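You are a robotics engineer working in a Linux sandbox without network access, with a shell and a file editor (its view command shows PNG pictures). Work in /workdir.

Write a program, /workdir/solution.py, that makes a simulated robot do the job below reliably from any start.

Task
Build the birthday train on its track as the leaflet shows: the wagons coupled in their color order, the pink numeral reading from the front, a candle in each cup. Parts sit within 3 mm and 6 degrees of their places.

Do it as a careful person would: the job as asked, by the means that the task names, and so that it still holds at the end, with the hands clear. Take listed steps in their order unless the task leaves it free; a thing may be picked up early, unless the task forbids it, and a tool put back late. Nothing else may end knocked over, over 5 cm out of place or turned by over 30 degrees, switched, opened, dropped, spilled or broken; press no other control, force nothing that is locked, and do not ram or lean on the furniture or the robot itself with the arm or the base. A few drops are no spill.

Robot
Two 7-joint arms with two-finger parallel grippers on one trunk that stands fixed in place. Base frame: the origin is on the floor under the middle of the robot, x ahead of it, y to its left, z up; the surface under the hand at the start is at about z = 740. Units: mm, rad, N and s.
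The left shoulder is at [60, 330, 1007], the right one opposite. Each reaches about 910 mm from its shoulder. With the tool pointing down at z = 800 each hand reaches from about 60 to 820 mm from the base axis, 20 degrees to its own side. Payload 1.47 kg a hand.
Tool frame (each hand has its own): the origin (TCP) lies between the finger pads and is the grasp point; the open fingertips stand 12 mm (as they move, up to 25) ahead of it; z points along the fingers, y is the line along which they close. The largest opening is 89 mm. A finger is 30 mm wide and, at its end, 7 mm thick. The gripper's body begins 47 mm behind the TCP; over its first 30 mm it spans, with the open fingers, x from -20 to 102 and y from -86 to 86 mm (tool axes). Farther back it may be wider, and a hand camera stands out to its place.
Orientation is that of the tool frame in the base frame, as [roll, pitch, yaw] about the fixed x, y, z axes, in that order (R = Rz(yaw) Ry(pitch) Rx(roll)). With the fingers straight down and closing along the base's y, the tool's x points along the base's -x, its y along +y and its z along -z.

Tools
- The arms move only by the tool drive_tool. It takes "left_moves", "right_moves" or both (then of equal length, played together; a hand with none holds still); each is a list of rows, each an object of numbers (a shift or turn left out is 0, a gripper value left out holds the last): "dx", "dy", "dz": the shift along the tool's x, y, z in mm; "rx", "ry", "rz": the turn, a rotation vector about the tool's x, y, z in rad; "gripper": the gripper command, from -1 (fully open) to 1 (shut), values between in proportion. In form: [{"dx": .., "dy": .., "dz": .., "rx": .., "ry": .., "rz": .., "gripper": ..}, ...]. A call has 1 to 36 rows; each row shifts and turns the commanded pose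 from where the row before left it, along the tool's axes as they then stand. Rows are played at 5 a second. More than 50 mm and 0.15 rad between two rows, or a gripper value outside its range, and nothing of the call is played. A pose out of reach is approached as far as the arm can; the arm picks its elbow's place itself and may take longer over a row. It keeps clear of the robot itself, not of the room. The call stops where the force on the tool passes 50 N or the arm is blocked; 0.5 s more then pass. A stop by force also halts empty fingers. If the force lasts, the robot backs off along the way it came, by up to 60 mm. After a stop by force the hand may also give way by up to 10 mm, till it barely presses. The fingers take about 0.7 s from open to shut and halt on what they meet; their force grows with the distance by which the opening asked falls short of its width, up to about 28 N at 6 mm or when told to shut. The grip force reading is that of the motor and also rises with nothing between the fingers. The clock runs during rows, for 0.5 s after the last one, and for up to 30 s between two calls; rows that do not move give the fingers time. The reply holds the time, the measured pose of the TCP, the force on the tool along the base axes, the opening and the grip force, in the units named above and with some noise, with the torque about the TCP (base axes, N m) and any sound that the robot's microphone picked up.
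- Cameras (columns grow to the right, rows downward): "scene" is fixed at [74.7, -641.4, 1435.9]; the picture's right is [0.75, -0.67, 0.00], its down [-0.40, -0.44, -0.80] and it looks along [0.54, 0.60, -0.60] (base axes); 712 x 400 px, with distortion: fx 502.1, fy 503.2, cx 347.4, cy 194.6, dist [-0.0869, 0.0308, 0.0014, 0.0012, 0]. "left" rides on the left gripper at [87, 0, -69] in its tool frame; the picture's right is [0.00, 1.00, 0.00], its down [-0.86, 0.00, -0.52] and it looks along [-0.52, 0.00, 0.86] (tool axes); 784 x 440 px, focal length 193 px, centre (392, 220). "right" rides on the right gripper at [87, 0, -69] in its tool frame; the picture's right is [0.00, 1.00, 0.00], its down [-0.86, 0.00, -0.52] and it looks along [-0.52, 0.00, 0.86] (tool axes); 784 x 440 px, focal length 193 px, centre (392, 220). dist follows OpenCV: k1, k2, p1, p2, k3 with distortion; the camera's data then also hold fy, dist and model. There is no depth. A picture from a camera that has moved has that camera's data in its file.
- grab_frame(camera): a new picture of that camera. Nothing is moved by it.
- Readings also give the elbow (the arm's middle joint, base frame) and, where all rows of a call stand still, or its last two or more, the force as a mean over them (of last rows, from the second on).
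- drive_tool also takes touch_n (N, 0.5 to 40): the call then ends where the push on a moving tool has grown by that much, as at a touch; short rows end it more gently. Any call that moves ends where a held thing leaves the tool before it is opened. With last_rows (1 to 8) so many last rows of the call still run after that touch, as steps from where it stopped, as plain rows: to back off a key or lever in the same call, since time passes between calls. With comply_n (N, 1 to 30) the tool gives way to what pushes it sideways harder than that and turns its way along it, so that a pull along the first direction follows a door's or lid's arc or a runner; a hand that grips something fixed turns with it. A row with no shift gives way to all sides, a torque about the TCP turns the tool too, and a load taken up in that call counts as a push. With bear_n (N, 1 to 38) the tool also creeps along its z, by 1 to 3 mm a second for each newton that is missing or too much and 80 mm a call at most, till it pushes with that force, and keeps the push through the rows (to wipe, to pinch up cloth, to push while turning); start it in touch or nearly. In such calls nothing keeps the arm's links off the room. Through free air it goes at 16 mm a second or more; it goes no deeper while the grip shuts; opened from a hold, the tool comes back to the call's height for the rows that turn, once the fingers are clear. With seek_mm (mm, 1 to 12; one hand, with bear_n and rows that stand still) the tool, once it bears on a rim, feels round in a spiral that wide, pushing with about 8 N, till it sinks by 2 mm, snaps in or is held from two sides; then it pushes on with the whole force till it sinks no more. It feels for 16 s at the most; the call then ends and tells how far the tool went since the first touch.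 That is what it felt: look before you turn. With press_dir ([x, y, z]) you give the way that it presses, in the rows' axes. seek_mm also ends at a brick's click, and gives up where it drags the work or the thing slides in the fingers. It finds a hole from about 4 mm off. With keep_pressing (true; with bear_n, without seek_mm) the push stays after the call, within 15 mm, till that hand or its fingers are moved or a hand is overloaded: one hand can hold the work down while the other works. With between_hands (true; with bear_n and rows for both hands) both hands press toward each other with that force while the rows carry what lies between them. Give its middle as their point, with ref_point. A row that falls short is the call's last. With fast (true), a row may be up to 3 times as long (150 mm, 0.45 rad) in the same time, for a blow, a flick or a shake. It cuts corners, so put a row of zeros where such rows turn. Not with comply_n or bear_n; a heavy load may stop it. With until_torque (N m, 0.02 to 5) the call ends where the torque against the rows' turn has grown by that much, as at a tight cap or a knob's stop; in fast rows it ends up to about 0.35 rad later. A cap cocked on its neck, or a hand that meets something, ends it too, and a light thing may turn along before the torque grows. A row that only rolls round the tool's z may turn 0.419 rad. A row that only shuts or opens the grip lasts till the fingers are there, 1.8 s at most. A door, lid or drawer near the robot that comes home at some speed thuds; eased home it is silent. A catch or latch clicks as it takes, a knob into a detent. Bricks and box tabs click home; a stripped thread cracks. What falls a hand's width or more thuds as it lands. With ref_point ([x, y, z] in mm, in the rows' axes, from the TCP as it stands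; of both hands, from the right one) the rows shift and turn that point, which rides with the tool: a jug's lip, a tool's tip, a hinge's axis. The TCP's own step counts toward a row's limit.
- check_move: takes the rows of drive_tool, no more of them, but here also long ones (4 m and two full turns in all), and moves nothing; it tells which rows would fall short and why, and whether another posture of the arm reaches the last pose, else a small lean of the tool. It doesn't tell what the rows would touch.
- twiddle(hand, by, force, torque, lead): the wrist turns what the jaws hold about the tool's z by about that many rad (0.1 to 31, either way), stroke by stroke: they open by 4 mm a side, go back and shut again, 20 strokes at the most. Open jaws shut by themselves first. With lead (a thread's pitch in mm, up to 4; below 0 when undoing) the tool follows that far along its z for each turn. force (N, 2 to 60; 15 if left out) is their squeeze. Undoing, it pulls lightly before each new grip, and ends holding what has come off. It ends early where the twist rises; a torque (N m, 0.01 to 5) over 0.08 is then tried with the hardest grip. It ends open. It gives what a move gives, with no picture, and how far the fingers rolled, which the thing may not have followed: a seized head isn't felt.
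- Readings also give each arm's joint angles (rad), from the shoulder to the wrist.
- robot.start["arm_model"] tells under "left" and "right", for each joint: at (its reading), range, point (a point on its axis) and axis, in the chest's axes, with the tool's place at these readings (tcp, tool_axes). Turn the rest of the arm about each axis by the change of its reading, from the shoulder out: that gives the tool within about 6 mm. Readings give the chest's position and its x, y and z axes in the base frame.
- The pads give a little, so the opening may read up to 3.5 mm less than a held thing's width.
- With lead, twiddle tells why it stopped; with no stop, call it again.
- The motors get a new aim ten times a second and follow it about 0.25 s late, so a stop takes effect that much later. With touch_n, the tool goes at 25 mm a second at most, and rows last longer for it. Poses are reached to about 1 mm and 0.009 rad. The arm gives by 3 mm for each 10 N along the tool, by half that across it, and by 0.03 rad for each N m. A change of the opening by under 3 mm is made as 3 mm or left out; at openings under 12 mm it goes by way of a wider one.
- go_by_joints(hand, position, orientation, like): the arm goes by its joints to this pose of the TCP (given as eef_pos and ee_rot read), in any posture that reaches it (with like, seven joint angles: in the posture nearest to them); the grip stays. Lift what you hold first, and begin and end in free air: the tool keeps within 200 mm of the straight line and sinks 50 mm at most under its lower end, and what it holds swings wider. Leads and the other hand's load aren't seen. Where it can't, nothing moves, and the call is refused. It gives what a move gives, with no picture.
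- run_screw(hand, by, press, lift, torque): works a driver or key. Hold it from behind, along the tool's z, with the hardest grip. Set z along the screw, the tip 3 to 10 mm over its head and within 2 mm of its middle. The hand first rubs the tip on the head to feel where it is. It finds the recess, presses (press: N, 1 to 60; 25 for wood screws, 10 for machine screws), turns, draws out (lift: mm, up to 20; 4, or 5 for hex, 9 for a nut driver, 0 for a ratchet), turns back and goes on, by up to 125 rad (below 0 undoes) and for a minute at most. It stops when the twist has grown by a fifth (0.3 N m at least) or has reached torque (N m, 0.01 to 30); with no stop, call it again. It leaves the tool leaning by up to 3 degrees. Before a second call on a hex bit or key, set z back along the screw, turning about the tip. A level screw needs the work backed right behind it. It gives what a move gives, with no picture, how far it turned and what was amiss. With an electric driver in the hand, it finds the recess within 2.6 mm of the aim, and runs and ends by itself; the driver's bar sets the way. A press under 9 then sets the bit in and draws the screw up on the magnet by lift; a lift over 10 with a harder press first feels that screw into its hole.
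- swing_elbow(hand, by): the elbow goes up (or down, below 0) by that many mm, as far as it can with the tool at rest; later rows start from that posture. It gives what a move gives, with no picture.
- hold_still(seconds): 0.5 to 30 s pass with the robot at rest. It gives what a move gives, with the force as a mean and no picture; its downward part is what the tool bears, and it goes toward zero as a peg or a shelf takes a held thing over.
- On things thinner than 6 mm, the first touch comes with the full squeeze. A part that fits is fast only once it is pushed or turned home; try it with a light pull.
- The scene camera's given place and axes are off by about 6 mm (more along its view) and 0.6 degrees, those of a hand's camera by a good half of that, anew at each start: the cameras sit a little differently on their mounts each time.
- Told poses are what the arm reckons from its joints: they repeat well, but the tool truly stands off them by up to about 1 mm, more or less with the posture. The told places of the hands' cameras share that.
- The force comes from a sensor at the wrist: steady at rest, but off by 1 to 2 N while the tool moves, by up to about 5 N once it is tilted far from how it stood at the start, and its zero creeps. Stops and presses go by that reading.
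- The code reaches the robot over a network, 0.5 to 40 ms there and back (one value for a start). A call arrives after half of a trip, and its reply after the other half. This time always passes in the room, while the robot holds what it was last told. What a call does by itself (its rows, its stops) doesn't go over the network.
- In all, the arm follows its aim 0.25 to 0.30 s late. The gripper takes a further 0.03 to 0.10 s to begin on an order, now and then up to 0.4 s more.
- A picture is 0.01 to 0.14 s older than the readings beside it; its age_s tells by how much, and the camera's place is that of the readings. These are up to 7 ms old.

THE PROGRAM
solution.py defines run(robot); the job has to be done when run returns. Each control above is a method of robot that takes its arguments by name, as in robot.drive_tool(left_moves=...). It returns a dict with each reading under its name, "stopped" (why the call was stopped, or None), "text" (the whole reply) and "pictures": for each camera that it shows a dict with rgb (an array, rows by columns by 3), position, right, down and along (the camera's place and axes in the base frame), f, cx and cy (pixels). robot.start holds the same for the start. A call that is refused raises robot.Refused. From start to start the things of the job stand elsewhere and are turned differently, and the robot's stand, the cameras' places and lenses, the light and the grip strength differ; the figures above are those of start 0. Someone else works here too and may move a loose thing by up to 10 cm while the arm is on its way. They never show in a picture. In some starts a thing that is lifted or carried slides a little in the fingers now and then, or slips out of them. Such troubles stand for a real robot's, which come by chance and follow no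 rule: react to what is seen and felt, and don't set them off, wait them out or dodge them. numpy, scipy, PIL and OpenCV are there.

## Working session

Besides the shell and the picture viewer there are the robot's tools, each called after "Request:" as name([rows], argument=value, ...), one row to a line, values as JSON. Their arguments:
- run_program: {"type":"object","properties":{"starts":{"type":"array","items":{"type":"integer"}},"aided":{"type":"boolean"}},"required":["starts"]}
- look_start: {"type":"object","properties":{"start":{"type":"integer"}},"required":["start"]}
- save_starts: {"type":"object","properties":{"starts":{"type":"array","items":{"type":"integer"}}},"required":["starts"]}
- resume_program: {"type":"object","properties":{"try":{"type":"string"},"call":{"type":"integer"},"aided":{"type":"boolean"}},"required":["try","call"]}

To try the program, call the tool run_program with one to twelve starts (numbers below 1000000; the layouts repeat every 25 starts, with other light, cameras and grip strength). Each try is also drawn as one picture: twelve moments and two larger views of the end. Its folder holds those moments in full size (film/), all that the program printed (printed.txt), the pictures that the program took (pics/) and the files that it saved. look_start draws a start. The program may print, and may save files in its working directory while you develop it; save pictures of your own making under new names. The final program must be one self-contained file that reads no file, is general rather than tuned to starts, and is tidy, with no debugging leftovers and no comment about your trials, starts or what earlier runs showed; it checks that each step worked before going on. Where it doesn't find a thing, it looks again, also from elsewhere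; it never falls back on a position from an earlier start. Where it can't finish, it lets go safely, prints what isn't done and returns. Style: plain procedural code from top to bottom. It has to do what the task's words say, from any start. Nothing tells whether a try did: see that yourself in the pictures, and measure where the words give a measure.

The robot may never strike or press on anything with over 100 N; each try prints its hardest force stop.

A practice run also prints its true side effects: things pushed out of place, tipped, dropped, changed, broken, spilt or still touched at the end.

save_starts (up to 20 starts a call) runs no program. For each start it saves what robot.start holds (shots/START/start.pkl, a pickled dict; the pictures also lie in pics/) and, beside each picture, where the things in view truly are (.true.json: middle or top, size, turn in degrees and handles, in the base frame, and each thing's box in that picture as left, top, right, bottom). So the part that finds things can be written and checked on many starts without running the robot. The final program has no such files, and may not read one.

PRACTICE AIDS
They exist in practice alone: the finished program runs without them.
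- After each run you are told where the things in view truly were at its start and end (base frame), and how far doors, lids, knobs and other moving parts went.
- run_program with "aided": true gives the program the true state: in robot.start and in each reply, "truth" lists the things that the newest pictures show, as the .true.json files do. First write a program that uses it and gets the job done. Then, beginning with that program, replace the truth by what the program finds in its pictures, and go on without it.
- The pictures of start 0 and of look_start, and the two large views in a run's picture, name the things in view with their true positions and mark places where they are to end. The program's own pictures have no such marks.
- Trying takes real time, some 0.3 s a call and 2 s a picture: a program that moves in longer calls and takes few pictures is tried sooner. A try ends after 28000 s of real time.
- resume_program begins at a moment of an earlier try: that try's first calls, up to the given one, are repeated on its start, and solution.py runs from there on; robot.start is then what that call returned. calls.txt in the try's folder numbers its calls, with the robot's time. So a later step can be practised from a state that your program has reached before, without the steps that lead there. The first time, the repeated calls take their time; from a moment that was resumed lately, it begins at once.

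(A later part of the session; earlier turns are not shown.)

View /workdir/view/a.png

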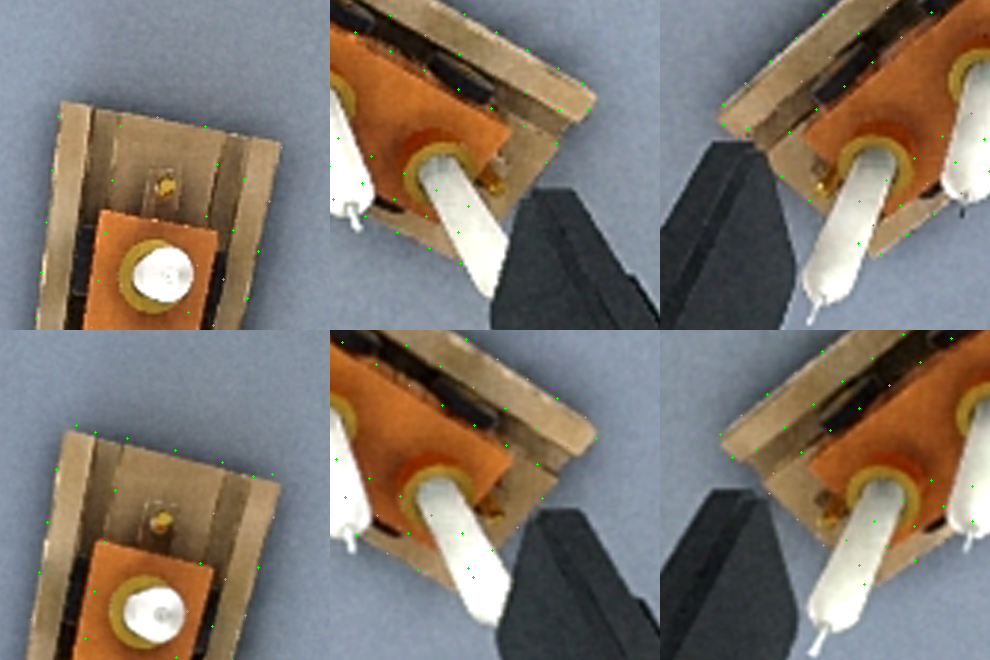

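```bash
cd /workdir && ls && cat mk.sh && wc -l src/* && cat src/j_handle.py
```

```text
__pycache__
biasstat.py
cals.pkl
close.pkl
cur.py
dev.py
endstat.py
execstat.py
f1.py
fit1.py
fit2.py
fit3.py
fit4.py
fit5.py
fit6.py
geo.py
grip_cam.pkl
grip_eef.pkl
lib0.py
lib1.py
mk.sh
pics
push_tail.py
replay.py
runs
shots
solution.py
src
start0
stats.py
t_cal.py
t_cal2.py
t_cal3.py
t_cal4.py
t_end.py
t_grip.py
t_leaf.py
t_plan.py
t_refit.py
t_rest.py
t_search.py
t_seat.py
t_survey.py
t_v.py
tapstat.py
trace_tail.py
tune.py
view
vt.py
wagstat.py
#!/bin/bash
# mk.sh [final]
cd /workdir
cat src/*.py > cur.py
if [ "$1" = final ]; then cp cur.py solution.py; else cat cur.py trace_tail.py > solution.py; fi
python3 -m py_compile solution.py && wc -l solution.py
  261 src/a_shapes.py
   84 src/b_camera.py
  159 src/c_fit.py
  151 src/d_search.py
  117 src/e_room.py
  168 src/f_motion.py
  167 src/g_plan.py
   76 src/h_steps.py
  213 src/i_find.py
  181 src/j_handle.py
  129 src/k_task.py
 1706 total


# ---------------------------------------------------------------- picking up and setting down

# How far over its seat a part first meets the rim, peg or pin that takes it.
ENTRY = {'boiler': 8, 'cab': 14, 'stack': 10.5, 'numeral': 8, 'cup': 8, 'candle': 15,
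         **dict.fromkeys(WAGONS, 10.2)}
# Where to try when it doesn't go in: along and across the camera's line of sight.
TAPS = [(0, 0), (0, 0), (0.6, 0), (-0.6, 0), (0, 0.5), (0, -0.5), (0, 0), (1.1, 0), (-1.1, 0), (0.6, 0.6),
        (-0.6, -0.6), (0.6, -0.6), (-0.6, 0.6), (0, 1), (0, -1), (1.7, 0), (-1.7, 0), (0, 0), (1.2, 0.8),
        (-1.2, -0.8), (1.2, -0.8), (-1.2, 0.8), (2.5, 0), (-2.5, 0)]
# How far the hand strays away from its shoulder on the way down.
DRIFT = 0.25


def lose(world, thing, reason):
    doubt(world, thing)
    raise Setback(reason)


def inspect(world, thing, view):
    """Fits the part to a view from close above, and gives up the plan if it isn't as expected."""
    kind, before = thing['kind'], thing['pose']
    upright = before[2, 2] > 0.999
    spread = (3, 3, 0.7, 0.05, 0.05, 4) if upright and thing['parent'] is None else (2.5, 2.5, 1, 3, 3, 3)
    if not refresh(world, thing, [view], spread):
        lose(world, thing, 'it is no longer there')
    if kind in (*WAGONS, 'boiler') and upright:
        others = shapes_of(known_things(world, thing))
        this_way, other_way = (fit([view], kind, thing['pose'] @ frame(yaw=yaw), spread, others)[1] for yaw in (0, 180))
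        if other_way > this_way + 0.04:
            lose(world, thing, 'it points the other way')


def pick_up(world, thing, plan):
    kind, hand, width = thing['kind'], plan['hand'], plan['width']
    maps = obstacle_maps(world, thing)
    take = thing['pose'] @ plan['approach']
    opening = next((width + spare for spare in (26, 18)
                    if clearance(world, maps, hand, take[None], width, width + spare)[0] > 1.2), width + SLACK)
    travel(world, hand, raised(take, HOVER))
    set_gap(world, hand, opening)
    views = [look(world, hand)]
    inspect(world, thing, views[0])

    take = thing['pose'] @ plan['approach']
    move(world, hand, raised(take, HOVER - 12))
    touched = lower(world, hand, HOVER - 12, 4, 5)
    if touched and world['aim'][hand][2, 3] - take[2, 3] > 3:
        world['banned'].append((hand, take))
        lose(world, thing, 'the fingers met something on the way down')
    if touched:
        move(world, hand, raised(world['aim'][hand], 1.5))
    views.append(look(world, hand))
    before = thing['pose']
    tilt = 0.05 if before[2, 2] > 0.999 else 2
    confirmed = refresh(world, thing, views[1:], (2, 2, 0.3, tilt, tilt, 2))
    if not confirmed or apart(kind, thing['pose'], before)[0] > 3.5:
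        lose(world, thing, 'it was moved')
    refresh(world, thing, views, (1, 1, 0.7, tilt, tilt, 1.5))
    take = thing['pose'] @ plan['approach']
    take = raised(take, world['aim'][hand][2, 3] - take[2, 3])
    if length((take - world['aim'][hand])[:3, 3]) > 0.8 or length(turn_between(take, world['aim'][hand])) > 0.02:
        move(world, hand, take)

    set_gap(world, hand, 0)
    if plan['leg'] == 'rough':
        world['banned'].append((hand, take))
        width = np.clip(finger_gap(world, hand) + 1, 10, width)
    if not width - 4 < finger_gap(world, hand) < width + 2.5:
        world['banned'].append((hand, take))
        set_gap(world, hand, opening)
        lose(world, thing, 'the fingers closed on something else')
    in_hand, planned = inverse(tool_pose(world, hand)) @ thing['pose'], inverse(plan['grasp'])
    pivot = carry(in_hand, GRIPS[kind][0][2])
    if kind != 'boiler':
        in_hand = turned(in_hand, turn_between(in_hand, planned) * [1, 0, 1], pivot)
    centring = (carry(planned, GRIPS[kind][0][2]) - pivot)[1]
    world['held'] = dict(thing=thing, hand=hand, width=width, pose=shifted(in_hand, (0, centring, 0)))
    thing.update(pose=None, parent=None, step=None)


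def check_grip(world, view):
    """Measures how the part sits in the fingers: as it was, sagged under its weight, or slid some other way."""
    held = world['held']
    kind, tool = held['thing']['kind'], view['tool']
    believed, others = tool @ held['pose'], shapes_of(known_things(world))
    pads = level_frame(carry(tool, (0, 0, fingertip(held['width']) - 6)), tool)
    roll = 4 if kind in ('boiler', 'cab') else 1
    results = []
    for sag, spread, penalty in ((0, (0.3, 0.3, 0.3, roll / 2, 0.5, 0.5), 0), (4, (0.5, 0.3, 3.5, roll, 3, 0.5), 0.08),
                                 (0, (2.5, 0.4, 4, roll, 8, 0.7), 0.2)):
        pose, quality = fit([view], kind, raised(believed, -sag), spread, others, pads)
        results.append((quality - penalty, pose))
    held['pose'] = inverse(tool) @ nearest_alike(kind, best_first(results)[0][1], believed)


def hold_at(world, pose):
    """The tool pose that puts the held part at this pose."""
    return pose @ inverse(world['held']['pose'])


def height_left(world, target):
    held = world['held']
    return (tool_pose(world, held['hand']) @ held['pose'] - target)[2, 3]


def let_go(world):
    held = world['held']
    hand, thing = held['hand'], held['thing']
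    thing['pose'] = tool_pose(world, hand) @ held['pose']
    world['held'] = None
    set_gap(world, hand, held['width'] + SLACK)
    move(world, hand, raised(world['aim'][hand], HOVER), 12)


def set_down(world, target, margin=8):
    """Sets the held part on the table, feeling its way down from margin over it."""
    hand, thing = world['held']['hand'], world['held']['thing']
    travel(world, hand, hold_at(world, raised(target, margin + 6)))
    check_grip(world, look(world, hand))
    move(world, hand, hold_at(world, raised(target, margin)))
    lower(world, hand, margin + 12, 1.5, 3)
    let_go(world)
    thing['pose'] = target
    if target[2, 2] < 0.999:
        doubt(world, thing)


def put_away(world):
    """Sets the held part down on the nearest free spot that suits the present grasp."""
    held = world['held']
    hand, kind = held['hand'], held['thing']['kind']
    maps, now = obstacle_maps(world), world['aim'][hand] @ held['pose']
    places = [(alike, cost + length(turn_between(alike, now)) / 3)
              for place, cost in stopovers(world, maps, kind, now, now) for alike in look_alikes(kind, place)]
    tools = np.array([hold_at(world, place) for place, _ in places]).reshape(-1, 4, 4)
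    costs = tool_costs(world, maps, hand, tools, np.full(len(tools), held['width'])) + [cost for _, cost in places]
    for index in np.argsort(costs)[:10]:
        if np.isfinite(costs[index]) and in_reach(world, hand, [raised(tools[index], HOVER), tools[index]]):
            set_down(world, places[index][0], 35)
            return doubt(world, held['thing'])
    put_down_here(world)


def put_down_here(world):
    """Lowers the held part onto whatever is below, and lets go."""
    hand, thing = world['held']['hand'], world['held']['thing']
    lower(world, hand, world['aim'][hand][2, 3] - TABLE, 3, 3)
    thing['lead'] = world['aim'][hand][:3, 3]
    let_go(world)


def feel_in(world, step, planned):
    """Brings the held part over its place, and feels it in."""
    hand, kind = world['held']['hand'], step['kind']
    entry, support = ENTRY[kind], support_of(world, step)
    inward = DRIFT * unit(world['shoulder'][hand][:2] - planned[:2, 3])

    def aim_by_eye():
        view = look(world, hand)
        if not refresh(world, support, [view]):
            world['train_in_doubt'] = True
            raise Setback('its place is not as expected')
        check_grip(world, view)
        return nearest_alike(kind, place_of(world, step), planned)

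    travel(world, hand, hold_at(world, raised(planned, entry + 16)))
    target = aim_by_eye()
    for count, (along, across) in enumerate(TAPS):
        if count % 6 == 0:
            move(world, hand, hold_at(world, raised(target, entry + 6)))
            target = aim_by_eye()
        move(world, hand, hold_at(world, shifted(target, (*inward, entry + 3))) @ frame(along, across))
        lower(world, hand, entry + 7, 1.5, 3)
        if 2.5 < height_left(world, target) < entry - 2:
            lower(world, hand, height_left(world, target) + 3, 1.5, 8)
        if height_left(world, target) < 2.5:
            return
        move(world, hand, raised(world['aim'][hand], entry + 3 - height_left(world, target)))
    raise Setback('it does not go in')
```

```bash
cd /workdir && cat src/k_task.py src/h_steps.py src/i_find.py
```

```text
# ---------------------------------------------------------------- the job

def sits_right(world, thing, views):
    """Whether the views show the part in its place."""
    kind, step = thing['kind'], thing['step']
    relocate(world, thing, nearest_alike(kind, place_of(world, step), thing['pose']))
    return refresh(world, thing, views, SEAT_SPREAD) > SEATED and is_at(kind, thing['pose'], place_of(world, step))


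def check_train(world):
    """Looks along the whole train, and reopens the steps whose parts aren't in their places."""
    track = things_of(world, 'track')[0]
    for x, kinds in ((50, ('boiler', 'cab', 'stack', 'purple', 'numeral')), (267, ('blue', 'orange', 'cup', 'candle'))):
        views = look_around(world, carry(track['pose'], (x, 0, 40)))
        if not refresh(world, track, views):
            take_stock(world, SURVEYS[0])
            views = look_around(world, carry(track['pose'], (x, 0, 40)))
        for step in world['steps']:
            thing = part_of(world, step)
            if thing and step['kind'] in kinds and not sits_right(world, thing, views):
                print(f"{step['name']}: it may have left its place")
                doubt(world, thing)
    world['train_in_doubt'] = False


def choose_part(world, step):
    """A part for the step: a missing one first, then one from the table, then one from the rack; the nearest."""
    def order(thing):
        place = thing['lead'] if thing['pose'] is None else thing['pose'][:3, 3]
        return (thing['pose'] is not None and thing['lead'] is None, thing['parent'] is not None,
                0 if place is None else length(place - place_of(world, step)[:3, 3]))

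    return min((thing for thing in things_of(world, step['kind']) if thing['step'] is None), key=order)


def work_on(world, step):
    """One leg of a step: finds the part, or takes it to its place or to where it can be gripped better."""
    thing = choose_part(world, step)
    if thing['pose'] is None or thing['lead'] is not None:
        return find_again(world, thing)
    plan = checked_plan(world, thing, place_of(world, step))
    pick_up(world, thing, plan)
    if plan['leg'] == 'rough':
        return put_away(world)
    if plan['leg'] == 'stopover':
        return set_down(world, plan['target'])
    feel_in(world, step, plan['target'])
    let_go(world)
    thing.update(step=step, parent=base_of(world, step))
    world['banned'] = []
    if not sits_right(world, thing, [look(world, plan['hand'])]):
        lose(world, thing, 'it may not sit right')


def recover(world):
    """Gets both hands empty and up after a setback."""
    for _ in range(3):
        if world['held']:
            attempt(put_away, world)
    if world['held']:
        attempt(put_down_here, world)
    for hand in HANDS:
        if world['aim'][hand][2, 3] < TABLE + 150:
            attempt(move, world, hand, raised(world['aim'][hand], HOVER), 12)


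def build(world):
    """Works on the first open step until none is left."""
    while open_steps(world):
        step = open_steps(world)[0]
        step['tries'] += 1
        if step['tries'] > 24:
            raise Impasse(f"too many setbacks with the {step['name']}")
        try:
            if world['train_in_doubt']:
                check_train(world)
            else:
                work_on(world, step)
        except Setback as setback:
            print(f"{step['name']}: {setback}")
            recover(world)


def new_world(robot):
    chest = np.array(robot.start['chest position'])
    world = dict(robot=robot, state=robot.start, steps=leaflet(), held=None, banned=[], train_in_doubt=False,
                 things=[new_thing(kind) for kind in [*FIXTURES, *LOOSE] + ['candle'] * 4],
                 shoulder={hand: chest + robot.start['arm_model'][hand]['point'][1] for hand in HANDS},
                 mount=dict.fromkeys(HANDS, CAMERA_MOUNT), mount_quality=dict.fromkeys(HANDS, 0.0),
                 bare=np.zeros(MAP_SIZE, np.uint8), surroundings=np.zeros(MAP_SIZE, np.uint8))
    world['aim'] = {hand: tool_pose(world, hand) for hand in HANDS}
    return world


def begin(world):
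    """Brings the arms into a known posture and finds the things."""
    for hand in [hand for hand in HANDS if not settle_posture(world, hand)]:
        park(world, hand)
    for stations in SURVEYS:
        if any(thing['pose'] is None for thing in world['things']):
            take_stock(world, stations)
    if things_of(world, 'track')[0]['pose'] is None:
        raise Impasse('the track is nowhere to be seen')


def stand_clear(world):
    """Takes both hands well above the table."""
    park(world, 'left')
    attempt(travel, world, 'right', hand_pose(420, -80, TABLE + 300, 0, 30))


def run(robot):
    world = new_world(robot)
    try:
        begin(world)
        build(world)
        for _ in range(2):
            check_train(world)
            if not open_steps(world):
                break
            build(world)
    except (Impasse, Setback, robot.Refused) as trouble:
        print('Giving up:', trouble)
        recover(world)
    stand_clear(world)
    undone = [step['name'] for step in open_steps(world)]
    print('Not done: ' + ', '.join(undone) if undone else 'The train is built.')


# ---------------------------------------------------------------- the leaflet's steps

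LOOSE = ['purple', 'blue', 'orange', 'boiler', 'cab', 'numeral', 'stack'] + ['cup'] * 4
CANDLE_SEATS = [frame(x, 0, 6) for x in (-75, -25, 25, 75)]


def leaflet():
    """Each step: the part, its place, and the earlier step whose part takes it (None for the track and chassis)."""
    steps = []

    def add(name, kind, on, x, z):
        steps.append(dict(name=name, kind=kind, on=on, offset=frame(x, 0, z), tries=0))
        return steps[-1]

    boiler = add('boiler', 'boiler', None, -19.6, 33.7)
    add('cab', 'cab', None, 32, 42)
    add('smoke stack', 'stack', boiler, -15.7, 42.7)
    wagons = [add(f'{kind} wagon', kind, None, 114 + 102 * i, 12) for i, kind in enumerate(WAGONS)]
    add('numeral', 'numeral', wagons[0], 0, 22)
    cups = [add(f'cup {i + 1}', 'cup', wagon_step, x, 22)
            for i, (wagon_step, x) in enumerate(itertools.product(wagons[1:], (-22, 22)))]
    for i, cup in enumerate(cups):
        add(f'candle {i + 1}', 'candle', cup, 0, 5)
    return steps


def new_thing(kind):
    """lead is where to look if its pose is in doubt, step the step that placed it, parent what it sits on."""
    return dict(kind=kind, pose=None, lead=None, step=None, parent=None)


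def things_of(world, kind):
    return [thing for thing in world['things'] if thing['kind'] == kind]


def part_of(world, step):
    """The thing that this step has put in place, if any."""
    return next((thing for thing in world['things'] if thing['step'] is step), None)


def base_of(world, step):
    return things_of(world, 'track')[0] if step['on'] is None else part_of(world, step['on'])


def support_of(world, step):
    """The thing whose hole, peg or pin takes this step's part; None while that isn't in place itself."""
    if step['kind'] in WAGONS[1:]:
        ahead = things_of(world, WAGONS[WAGONS.index(step['kind']) - 1])[0]
        return ahead if ahead['step'] else None
    return base_of(world, step)


def place_of(world, step):
    """Where the step's part belongs. A wagon follows the pin ahead sideways, and lengthwise only beyond its play."""
    base, support = base_of(world, step)['pose'], support_of(world, step)
    place = frame(*carry(base, step['offset'][:3, 3]), np.degrees(np.arctan2(base[1, 0], base[0, 0])))
    if step['kind'] in WAGONS[1:] and support:
        along, across, _ = carry(inverse(place) @ support['pose'], (51, 0, 0)) + [51, 0, 0]
        place = place @ frame(along - np.clip(along, -1.2, 1.2), 0.6 * across)
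    return place


def is_at(kind, pose, place):
    distance, angle = apart(kind, pose, place)
    return distance < 2.8 and angle < 5.5


def open_steps(world):
    return [step for step in world['steps'] if not part_of(world, step)]


def ready_steps(world, kind):
    """The open steps that could take a part of this kind now."""
    return [step for step in open_steps(world) if step['kind'] == kind and support_of(world, step)]


# ---------------------------------------------------------------- keeping track of the things

# Survey poses for the left hand, as x, y, heading and lean; the right hand mirrors them.
# The leans differ, so that no edge lies behind the fingers twice while the camera is calibrated.
SURVEYS = [[(380, 390, 0, 5), (600, 390, 0, 18), (600, 130, 0, 22), (380, 130, 0, 9)],
           [(300, 430, 90, 25), (560, 430, 90, 25), (600, 200, 70, 10), (560, -20, -90, 10), (290, 60, -90, 15)]]
# Search scores that settle it or leave it possible.
SURE, POSSIBLE = 0.7, 0.45
# The share of an outline that confirms a pose, and the one that shows a part to be in its seat.
CONFIRMED, SEATED = 0.4, 0.55
# How far a part may be off its seat. Along the line of sight the rack tells better than a candle where that stands.
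SEAT_SPREAD = (1.5, 1.5, 0.7, 2, 2, 2)
RACK_SPREAD = (0.05, 1.2, 0.05, 0.05, 0.05, 0.05)


def relocate(world, thing, pose):
    """Gives a thing a new pose, and moves along what sits on it."""
    for child in known_things(world):
        if child['parent'] is thing:
            relocate(world, child, pose @ inverse(thing['pose']) @ child['pose'])
    thing['pose'] = pose


def doubt(world, thing):
    """Notes that a part, and what sits on it, has to be looked for again."""
    for child in known_things(world):
        if child['parent'] is thing:
            doubt(world, child)
    thing.update(lead=middle_of(thing['kind'], thing['pose']), parent=None, step=None)


def usual_spread(world, thing, views):
    """How far a thing's pose may be off.

    How the track stands lengthwise shows only at the chassis: from close by while its rear is bare, or from all sides.
    """
    if thing['kind'] == 'track':
        near = sum(length((view['tool'] - thing['pose'])[:2, 3]) < 130 for view in views)
        shown = near >= (3 if things_of(world, 'cab')[0]['step'] else 1)
        return 2.0 if shown else 0.02, 2.0, 0.7, 0.05, 0.05, 0.4
    if thing['parent'] is None:
        return 2.0, 2.0, 0.7, 0.05, 0.05, 1.2
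    play_room = 1.5 if thing['kind'] in WAGONS else 0.7
    return play_room, play_room, 0.3, 0.05, 0.05, 1.2


def at_known_height(world, thing):
    """A thing's pose, at the height that it must have if it is the track or the rack, or sits in its place."""
    pose = thing['pose']
    if thing['step']:
        return raised(pose, (place_of(world, thing['step']) - pose)[2, 3])
    return raised(pose, TABLE - pose[2, 3]) if thing['kind'] in FIXTURES else pose


def refresh(world, thing, views, spread=None):
    """Fits a thing, after what it sits on, to new views. Tells how well they confirm it, or 0 if they don't."""
    if not views:
        return 0.0
    if thing['parent'] is not None:
        refresh(world, thing['parent'], views)
    kind, held = thing['kind'], world['held']
    others = shapes_of(known_things(world, thing))
    if held:
        others.append((SHAPES[held['thing']['kind']], views[-1]['tool'] @ held['pose']))
    guess = at_known_height(world, thing)
    about = guess if kind == 'track' else level_frame(guess[:3, 3], views[-1]['tool'])
    if thing['parent'] and thing['parent']['kind'] == 'rack':
        spread = RACK_SPREAD
    pose, quality = fit(views, kind, guess, spread or usual_spread(world, thing, views), others, about)
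    if quality < CONFIRMED:
        return 0.0
    relocate(world, thing, nearest_alike(kind, pose, thing['pose']))
    return quality


def survey_pictures(world, hand, stations):
    use_hand(world, hand)
    set_gap(world, hand, 89)
    taken = []
    for x, y, heading, lean in stations:
        if attempt(travel, world, hand, hand_pose(x, y * HANDS[hand], TABLE + 260, heading * HANDS[hand], lean)):
            taken.append((world['robot'].grab_frame(camera=hand)['pictures'][hand], tool_pose(world, hand)))
    return taken


def survey(world, stations):
    """Views of the whole table from both hands. The first ones also calibrate the cameras."""
    views = []
    for hand in reversed(HANDS):
        taken = survey_pictures(world, hand, stations)
        if taken and world['mount_quality'][hand] < 0.8:
            mount, quality = calibrate([picture for picture, _ in taken])
            if quality > world['mount_quality'][hand]:
                world['mount'][hand], world['mount_quality'][hand] = mount, quality
        views += [make_view(picture, tool, world['mount'][hand], 89) for picture, tool in taken]
    world['bare'] |= bare_table(views)
    world['surroundings'] = surroundings(world['bare'], known_things(world))
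    return views


def search_table(world, views, kind, others, tumbled=False, near=None):
    def allowed(place):
        on_table = place[0] > 150 and world['surroundings'][cells(place)] < 110
        return on_table and (near is None or length((place - near)[:2]) < 260)

    return search(views, kind, shapes_of(others), allowed, tumbled)


def find_fixture(world, thing, views):
    """Confirms the track or the rack where it was, or else searches the views for it."""
    kind, known = thing['kind'], thing['pose'] is not None
    if known and refresh(world, thing, views):
        return
    found = search_table(world, views, kind, [other for other in known_things(world, thing) if not other['parent']])
    if not found or found[0][0] < (SEATED if known else POSSIBLE):
        return
    if known:
        return relocate(world, thing, nearest_alike(kind, found[0][1], thing['pose']))
    thing['pose'] = found[0][1]
    for candle, seat in zip(things_of(world, 'candle'), CANDLE_SEATS * (kind == 'rack')):
        if candle['pose'] is None:
            candle.update(pose=thing['pose'] @ seat, parent=thing)


def take_stock(world, stations, leave_out=None):
    """Surveys the table for the track, the rack and all missing parts. Returns the views that it took."""
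    views = survey(world, stations)
    for kind in FIXTURES:
        find_fixture(world, things_of(world, kind)[0], views)
    for kind in dict.fromkeys([*LOOSE, 'candle']):
        missing = [thing for thing in things_of(world, kind) if thing['pose'] is None and thing is not leave_out]
        for thing, (score, pose) in zip(missing, missing and search_table(world, views, kind, known_things(world))):
            if score > POSSIBLE:
                thing.update(pose=pose, lead=None if score > SURE and pose[2, 2] > 0.999 else middle_of(kind, pose))
    world['surroundings'] = surroundings(world['bare'], known_things(world))
    return views


def look_around(world, place):
    """Views of a place from three sides, with the hand that is nearer."""
    hand = min(HANDS, key=lambda name: length(world['shoulder'][name] - place))
    use_hand(world, hand)
    set_gap(world, hand, 89)
    outward = place[:2] - world['shoulder'][hand][:2]
    spot = world['shoulder'][hand][:2] + unit(outward) * np.clip(length(outward), 300, 640)
    bearing = np.degrees(np.arctan2(outward[1], outward[0]))
    turns = (110, 0, -110) if wrist_twist(world, hand) < 0 else (-110, 0, 110)
    return [look(world, hand) for turn in turns
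            if attempt(travel, world, hand, hand_pose(*spot, TABLE + 160, bearing + turn, 12))]


def neighbours(world, place, reach):
    """The known things that come within reach of a place, seen from above."""
    return [thing for thing in known_things(world)
            if length((carry(thing['pose'], box_round(thing['kind'])) - place)[:, :2]).min() < reach]


def free_seats(world, kind):
    """The pose, parent and step that a part of this kind would have in each free seat of the train or the rack."""
    seats = [dict(pose=place_of(world, step), parent=base_of(world, step), step=step)
             for step in ready_steps(world, kind)]
    rack = things_of(world, 'rack')[0]
    if kind == 'candle' and rack['pose'] is not None:
        seats += [dict(pose=rack['pose'] @ seat, parent=rack, step=None) for seat in CANDLE_SEATS]
    taken = [thing['pose'] for thing in known_things(world) if thing['kind'] == kind]
    return [seat for seat in seats if all(length((seat['pose'] - pose)[:3, 3]) > 8 for pose in taken)]


def look_closely(world, kind, place, follow_up=True):
    """The score and pose of the best match for a lost part round a place, and the views that show it."""
    views = look_around(world, place)
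    for thing in neighbours(world, place, 100):
        if thing['kind'] in FIXTURES:
            find_fixture(world, thing, views)
    for thing in neighbours(world, place, 200):
        if thing['kind'] not in FIXTURES:
            refresh(world, thing, views)
    others = known_things(world)
    seated = [fit(views, kind, seat['pose'], SEAT_SPREAD, shapes_of(others)) for seat in free_seats(world, kind)
              if length((seat['pose'][:3, 3] - place)[:2]) < 150]
    found = [(quality + 0.15, pose) for pose, quality in seated if quality > SEATED]
    for tumbled in (False, True):
        if all(score < 0.82 for score, _ in found):
            found += search_table(world, views, kind, others, tumbled, place)
    score, pose = best_first([*found, (0.0, None)])[0]
    if follow_up and pose is not None and length((middle_of(kind, pose) - place)[:2]) > 110:
        return best_first([(score - 0.1, pose, views), look_closely(world, kind, middle_of(kind, pose), False)])[0]
    return score, pose, views


def find_again(world, thing):
    """Looks closely where a part was last. If that doesn't settle it, surveys the table for more leads."""
    kind, leads = thing['kind'], [] if thing['lead'] is None else [thing['lead']]
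    thing.update(pose=None, lead=None)
    best = (0.0, None, [])
    for stations in [None, *SURVEYS]:
        if stations:
            views = take_stock(world, stations, thing)
            leads = [middle_of(kind, pose) for _, pose in search_table(world, views, kind, known_things(world))]
        for lead in leads[:3]:
            if best[0] < SURE:
                best = best_first([best, look_closely(world, kind, lead)])[0]
        if best[0] > (POSSIBLE if stations else SURE):
            break
    else:
        raise Impasse(f'the {kind} part is nowhere to be seen')
    _, pose, views = best
    thing.update(next((seat for seat in free_seats(world, kind) if is_at(kind, pose, seat['pose'])), dict(pose=pose)))
    for other in neighbours(world, middle_of(kind, pose), 120):
        if other is not thing and other['kind'] not in FIXTURES and not refresh(world, other, views):
            doubt(world, other)
```

```bash
cd /workdir && cat src/f_motion.py src/g_plan.py
```

```text
# ---------------------------------------------------------------- moving the arms

RESTING_JOINTS = [0, -0.5, 0, 2.4, 0, 1.25, 0]


def hand_pose(x, y, z, heading, lean=0.0):
    """The tool pointing down with its camera toward heading, the fingers leaning that way by lean."""
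    return frame(x, y, z, heading, -lean, 180)


def raised(pose, height):
    return shifted(pose, (0, 0, height))


def tool_pose(world, hand):
    roll, pitch, yaw = np.degrees(world['state'][hand + '_ee_rot'])
    return frame(*world['state'][hand + '_eef_pos'], yaw, pitch, roll)


def finger_gap(world, hand):
    return world['state'][hand + '_finger_gap']


def wrist_twist(world, hand):
    model = world['robot'].start['arm_model'][hand]
    return world['state'][hand + '_joint angles'][6] * np.sign(np.dot(model['axis'][6], model['tool_axes'][2]))


def glide(world, hand, start, end, step, turn_step, twist=None):
    """Evenly spaced poses from start to end, turning the way round that the wrist allows."""
    if twist is None:
        twist = wrist_twist(world, hand)
    axis = np.cross(start[:3, 2], end[:3, 2])
    swing = unit(axis) * np.arctan2(length(axis), start[:3, 2] @ end[:3, 2])
    rest = inverse(turned(start, swing, start[:3, 3])) @ end
    spin = np.arctan2(rest[1, 0], rest[0, 0])
    wanted = posture(world['shoulder'][hand], end[None])[1][0] - twist
    if abs(spin) > 0.5 or length(end[:3, 3] - start[:3, 3]) > 150:
        spin += 2 * np.pi * np.round((wanted - spin) / (2 * np.pi))
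    shift = end[:3, 3] - start[:3, 3]
    count = int(np.ceil(max(length(shift) / step, np.hypot(spin, length(swing)) / turn_step, 1e-3)))
    return np.array([shifted(turned(start, swing * t, start[:3, 3]), shift * t) @ frame(yaw=np.degrees(spin * t))
                     for t in np.linspace(0, 1, count + 1)])


def rows_through(poses):
    steps = [inverse(before) @ after for before, after in zip(poses, poses[1:])]
    return [dict(zip(('dx', 'dy', 'dz', 'rx', 'ry', 'rz'), map(float, [*step[:3, 3], *turn_between(np.eye(4), step)])))
            for step in steps]


def play(world, hand, rows, **options):
    """Plays rows, and tells why they were stopped, if they were. Notices when the held part is gone."""
    for first in range(0, len(rows), 36):
        world['state'] = world['robot'].drive_tool(**{hand + '_moves': rows[first:first + 36]}, **options)
        if world['state']['stopped']:
            break
    held = world['held']
    if held and held['hand'] == hand and finger_gap(world, hand) < held['width'] - 5:
        world['state'] = world['robot'].hold_still(seconds=1)
        world['aim'][hand] = tool_pose(world, hand)
        if finger_gap(world, hand) > 4:
            held['width'] = finger_gap(world, hand) + 1
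            raise Setback('it has turned in the fingers')
        held['thing']['lead'] = world['aim'][hand][:3, 3]
        world['held'] = None
        raise Setback('it slipped out of the fingers')
    return world['state']['stopped']


def follow(world, hand, poses):
    """Goes through the poses, the first of which is the present aim, and lets the arm settle."""
    stopped = play(world, hand, rows_through([*poses, poses[-1]]))
    if not stopped and length((tool_pose(world, hand) - poses[-1])[:3, 3]) > 1.8:
        stopped = play(world, hand, rows_through([poses[-1]] * 3))
    tool = tool_pose(world, hand)
    miss = (tool - poses[-1])[:3, 3]
    trust = 0.25 if length(miss) < 2 and not stopped else 1.0
    turn = turn_between(poses[-1], tool)
    world['aim'][hand] = shifted(turned(poses[-1], trust * turn, poses[-1][:3, 3]), trust * miss)
    if stopped or length(miss) > 8:
        raise Setback('the arm fell short' + (f' ({stopped})' if stopped else ''))


def move(world, hand, pose, step=20.0):
    follow(world, hand, glide(world, hand, world['aim'][hand], pose, step, 0.1))


def lower(world, hand, depth, step, force):
    """Goes straight down by depth, or until the push reaches force. Tells whether it touched."""
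    start = world['aim'][hand]
    poses = glide(world, hand, start, raised(start, -depth), step, 0.1)
    touched = play(world, hand, rows_through(poses), touch_n=force)
    world['aim'][hand] = raised(start, tool_pose(world, hand)[2, 3] - start[2, 3] if touched else -depth)
    return bool(touched)


def set_gap(world, hand, gap):
    play(world, hand, [{'gripper': float(np.clip(1 - gap / 44.4, -1, 1))}])


def travel(world, hand, end):
    """Goes to end over everything in the way, and no higher than needed."""
    held, start = world['held'], world['aim'][hand]
    maps = obstacle_maps(world, held and held['thing'])
    fine = glide(world, hand, start, end, 8, 0.03)
    gap = finger_gap(world, hand)
    room = clearance(world, maps, hand, fine, gap, gap) - (8 if held else 20)
    if held:
        load = carry(held['pose'], box_round(held['thing']['kind']))
        room = np.minimum(room, height_over(maps['body'], fine, load) - 12)
    needed = fine[:, 2, 3] + np.maximum(-room, 0)
    needed = np.minimum(np.maximum.accumulate(needed), np.maximum.accumulate(needed[::-1])[::-1])
    corners = [*range(0, len(fine) - 1, 4), len(fine) - 1]
    way = [raised(fine[i], needed[max(i - 4, 0):i + 5].max() - fine[i, 2, 3]) for i in corners]
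    poses = [start]
    for corner in [way[0], way[0], *way, way[-1], end]:
        poses += list(glide(world, hand, poses[-1], corner, 30 if held else 45, 0.14)[1:])
    follow(world, hand, poses)


def in_reach(world, hand, stops):
    """Whether the robot says that the hand can go through these poses, from where it is now."""
    poses, twist = [world['aim'][hand]], None
    for stop in stops:
        poses += list(glide(world, hand, poses[-1], stop, 250, 1.0, twist)[1:])
        twist = posture(world['shoulder'][hand], stop[None])[1][0]
    try:
        return 'fall short' not in world['robot'].check_move(**{hand + '_moves': rows_through(poses)})['text']
    except world['robot'].Refused:
        return False


def home(world, hand):
    x, y, _ = world['shoulder'][hand]
    return hand_pose(x + 280, y + 130 * HANDS[hand], TABLE + 260, 25 * HANDS[hand])


def settle_posture(world, hand):
    """Takes the empty hand home by its joints, elbow up and wrist in mid range. Begin in free air."""
    pose = home(world, hand)
    try:
        world['state'] = world['robot'].go_by_joints(
            hand=hand, position=pose[:3, 3].tolist(), like=RESTING_JOINTS,
            orientation=Rotation.from_matrix(pose[:3, :3]).as_euler('xyz').tolist())
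    except world['robot'].Refused:
        return False
    world['aim'][hand] = tool_pose(world, hand)
    return True


def park(world, hand):
    if length((world['aim'][hand] - home(world, hand))[:3, 3]) > 10:
        if not attempt(travel, world, hand, home(world, hand)):
            attempt(move, world, hand, raised(world['aim'][hand], max(0, TABLE + 200 - world['aim'][hand][2, 3])))
        if world['aim'][hand][2, 3] > TABLE + 180:
            settle_posture(world, hand)


def use_hand(world, hand):
    park(world, 'left' if hand == 'right' else 'right')


def look(world, hand):
    picture = world['robot'].grab_frame(camera=hand)['pictures'][hand]
    return make_view(picture, tool_pose(world, hand), world['mount'][hand], round(finger_gap(world, hand)))


# ---------------------------------------------------------------- choosing hand and grasp

# Where the pads take a part: the part's axis along which they close, the width there,
# the point between the pads, how far the fingertips reach past it, and a cost.
GRIPS = {'boiler': [('y', 32, (0, 0, 24.5), 7.5, 0), ('x', 56, (0, 0, 24.5), -7, 2)],
         'cab': [('y', 40, (0, 0, 44.5), 10.5, 0), ('y', 35.4, (0, 0, 16), 8, 1.5), ('z', 46, (0, 0, 23), 4, 3)],
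         'stack': [('y', 25, (0, 0, 27), 8, 0), ('y', 15.5, (0, 0, 2), 4, 2), ('z', 31.3, (0, 0, 15.6), 4, 3)],
         'cup': [('y', 22, (0, 0, 15.5), 4.3, 0), ('y', 22, (0, 0, 18), 2.5, 1.5), ('y', 16.2, (0, 0, 1), 1.5, 2),
                 ('z', 20, (0, 0, 10), 4, 3)],
         'candle': [('y', 12, (0, 0, 52), 10, 0), ('y', 12, (0, 0, 20), 4, 2), ('z', 71, (0, 0, 35.5), 4, 3.5)],
         'numeral': [('y', 12, (3, 0, 40), 10, 0), ('x', 40, (0, 0, 27.5), 8, 0.5), ('z', 64, (8, 0, 32), 4, 3)],
         **dict.fromkeys(WAGONS, [('y', 40, (0, 0, 26), 4.5, 0),
                                  *(('x', 80, (0, y, z), 5, 2) for y in (-14, 14) for z in (17, 24))])}
CLOSING = {'x': frame(yaw=90), 'y': frame(), 'z': frame(roll=90)}
# That point's offset from the pad's middle line, a limit to the fingertips' reach past it, and a cost.
PAD_PLACES = [(0, 99, 0), (7, 99, 0.5), (-7, 99, 0.5), (0, 3, 0.8), (4.5, 3, 0.9), (-4.5, 3, 0.9),
              (8, 3, 1.1), (-8, 3, 1.1), (12.5, 3, 1.6), (-12.5, 3, 1.6)]
PITCHES = [quarter + angle for quarter in range(0, 360, 90) for angle in (0, 10, 20, 35, 45, 55, 70, 80)]
HOVER = 45.0
SLACK = 9.0


@functools.lru_cache(maxsize=None)
def grasps(kind):
    """The tool's poses in the part's frame at which only the pads meet it, their widths and costs."""
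    model, found = SHAPES[kind], []
    for (axis, width, point, depth, cost), pitch, flip, (side, limit, extra) in itertools.product(
            GRIPS[kind], PITCHES, (0, 180), PAD_PLACES):
        tool = (frame(*point) @ CLOSING[axis] @ frame(pitch=pitch) @ frame(yaw=flip, roll=180)
                @ frame(side, 0, min(depth, limit) - fingertip(width)))
        points = carry(tool, np.vstack(hand_points(width, width + SLACK)))
        if (depth_in(model, points[length(points - model['middle']) < model['radius'] + 1]) < -0.7).all():
            found.append((tool, width, cost + extra))
    return tuple(map(np.array, zip(*found)))


def tool_costs(world, maps, hand, tools, widths):
    """How awkward each tool pose is for this hand; infinite where it is out of reach or meets something."""
    costs = np.full(len(tools), np.inf)
    tilt = np.degrees(np.arccos((-tools[:, 2, 2]).clip(-1, 1)))
    index = np.nonzero((tilt < 62) & (abs(tools[:, 2, 1]) < 0.55) & (tools[:, 1, 3] * HANDS[hand] > -330))[0]
    stretch, twist, bend, _ = posture(world['shoulder'][hand], frame(z=HOVER) @ tools[index])
    costs[index] = np.where((stretch < 640) & (stretch > 220) & (abs(twist) < 2.8) & (bend > 0.3),
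                            (tilt[index] / 35) ** 2 + 6 * tools[index, 2, 1] ** 2 + np.maximum(stretch - 610, 0) / 40
                            + 2 * np.maximum(abs(twist) - 2.2, 0) + 3 * np.maximum(0.6 - bend, 0), np.inf)
    for banned_hand, banned in world['banned']:
        if banned_hand == hand:
            costs[(length((tools - banned)[:, :3, 3]) < 30) & ((tools * banned)[:, :3, :3].sum((1, 2)) > 2.95)] = np.inf
    for width in set(widths):
        index = np.nonzero(np.isfinite(costs) & (widths == width))[0]
        room = clearance(world, maps, hand, tools[index], width, width + SLACK)
        costs[index] += np.where(room > 1.2, 0.15 * np.maximum(3 - room, 0), np.inf)
    return costs


def grasp_costs(world, maps, kind, poses):
    """For each hand and grasp: the least cost over these poses of the part, and which pose gives it."""
    tools, widths, _ = grasps(kind)
    everywhere = (np.array(poses)[:, None] @ tools).reshape(-1, 4, 4)
    costs = np.array([tool_costs(world, maps, hand, everywhere, np.tile(widths, len(poses))) for hand in HANDS])
    costs = costs.reshape(2, len(poses), -1)
    return costs.min(1), costs.argmin(1)


def free_spots(world, maps, kind, near):
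    """A few open places on the table, close to the points given."""
    bare = (maps['fingers'] == 0) & (cv2.morphologyEx(world['bare'], cv2.MORPH_CLOSE, square(91)) > 0)
    room = cv2.distanceTransform(bare.astype(np.uint8), cv2.DIST_L2, 3)
    spots = np.array(list(itertools.product(range(300, 700, 20), range(-480, 481, 20))), float)
    spare = room[cells(spots)] - SHAPES[kind]['radius']
    costs = sum(length(spots - point[:2]) for point in near) / 500 - np.minimum(spare, 110) / 80
    chosen = []
    for index in np.argsort(costs):
        if spare[index] > 25 and len(chosen) < 6 and all(length(spots[index] - spot) > 110 for spot, _ in chosen):
            chosen.append((spots[index], costs[index] - costs.min()))
    return chosen


def stopovers(world, maps, kind, pose, goal):
    """Poses in which the part may be set down on its way, with their costs."""
    rests = RESTS[kind][:1] if pose[2, 2] > 0.8 else RESTS[kind]
    return [(resting(kind, rest, yaw, *spot), cost + (rest != (0, 0)))
            for spot, cost in free_spots(world, maps, kind, (pose[:3, 3], goal[:3, 3]))
            for rest in rests for yaw in distinct_yaws(kind, rest, 30)]


def rough_plan(world, maps, thing):
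    """A pinch from above at any turn, good enough to lift the part out of a tight spot."""
    kind, pose = thing['kind'], thing['pose']
    middle, options = carry(pose, SHAPES[kind]['solids'][0][1].mean(0)), []
    for heading, lean, side, depth in itertools.product(range(0, 360, 10), (0, 20, 40), range(-12, 13, 6), (0, 2, 4)):
        across = carry(inverse(frame(*middle, heading)) @ pose, SHAPES[kind]['points'])[:, 1]
        width = np.ceil(np.ptp(across))
        tool = (frame(*middle, heading) @ hand_pose(0, (across.min() + across.max()) / 2, 0, 0, lean)
                @ frame(side, 0, depth - fingertip(min(width, 89))))
        options.append((tool, min(width, 89), np.inf if width > 80 else width / 30 + abs(side) / 6 - depth / 2))
    tools, widths, grip_costs = map(np.array, zip(*options))
    total = np.array([tool_costs(world, maps, hand, tools, widths) + grip_costs for hand in HANDS])
    side, best = np.unravel_index(total.argmin(), total.shape)
    if not np.isfinite(total[side, best]):
        world['banned'] = []
        lose(world, thing, 'the fingers have no room round it')
    grasp = inverse(pose) @ tools[best]
    return dict(hand=list(HANDS)[side], width=widths[best], grasp=grasp, approach=grasp, target=pose, leg='rough')


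def plan_transfer(world, thing, goal):
    """The first leg of the cheapest way to get the part to its goal.

    A round part that stands on its head is first tipped over, just above the table.
    """
    kind, pose = thing['kind'], thing['pose']
    maps = obstacle_maps(world, thing)
    on_head = kind in ROUND and pose[2, 2] < -0.8
    for spot, _ in free_spots(world, maps, kind, [pose[:3, 3]])[:1] if on_head else []:
        goal = resting(kind, (105, 0), 0, *spot, TABLE + 8)
    tools, widths, grip_costs = grasps(kind)
    sources = look_alikes(kind, pose)
    if kind == 'boiler':
        pivot = frame(*GRIPS[kind][0][2])
        sources += [pose @ pivot @ frame(roll=roll) @ inverse(pivot) for roll in (-20, -13, -7, 7, 13, 20)]
    at_source, source_index = grasp_costs(world, maps, kind, sources)
    places = [goal]
    costs, choices = ([found] for found in grasp_costs(world, maps, kind, look_alikes(kind, goal)))
    onward = np.array(costs)
    if (at_source + costs[0] + grip_costs).min() > 6:
        extras = [0]
        for place, extra in stopovers(world, maps, kind, pose, goal):
            for column, entry in zip((places, extras, costs, choices),
                                     (place, extra, *grasp_costs(world, maps, kind, look_alikes(kind, place, 30)))):
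                column.append(entry)
        costs, remaining = np.array(costs), np.append(0, np.full(len(places) - 1, np.inf))
        for _ in range(4):
            onward = costs + remaining[:, None, None]
            remaining[1:] = ((costs + onward.min(0) + grip_costs).min((1, 2)) + extras + 4)[1:]
    total = at_source + onward.min(0) + grip_costs
    for side, hand in enumerate(HANDS):
        away = length((world['aim'][hand] - home(world, hand))[:3, 3]) > 10
        total[side] += abs(pose[1, 3] + goal[1, 3] - 2 * world['shoulder'][hand][1]) / 2000 - 0.15 * away
    side, grasp = np.unravel_index(total.argmin(), total.shape)
    if not np.isfinite(total[side, grasp]):
        return rough_plan(world, maps, thing)
    place = onward[:, side, grasp].argmin()
    source = sources[source_index[side, grasp]]
    thing['pose'] = nearest_alike(kind, pose, source)
    return dict(hand=list(HANDS)[side], width=widths[grasp], grasp=tools[grasp],
                approach=inverse(thing['pose']) @ source @ tools[grasp], leg='stopover' if place or on_head else 'last',
                target=look_alikes(kind, places[place], 30 if place else 15)[choices[place][side, grasp]])


def checked_plan(world, thing, goal):
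    """A plan whose whole way the robot confirms."""
    for trial in range(12):
        plan = plan_transfer(world, thing, goal)
        hand = plan['hand']
        use_hand(world, hand)
        take, give = thing['pose'] @ plan['approach'], plan['target'] @ plan['grasp']
        there = [raised(take, HOVER + 10), take, raised(take, HOVER)]
        if in_reach(world, hand, [*there, raised(give, HOVER + 10), give]):
            return plan
        if length((world['aim'][hand] - home(world, hand))[:3, 3]) > 10 and trial == 0:
            park(world, hand)
        else:
            world['banned'].append((hand, give if in_reach(world, hand, there) else take))
    raise Setback('no way there is in reach')
```

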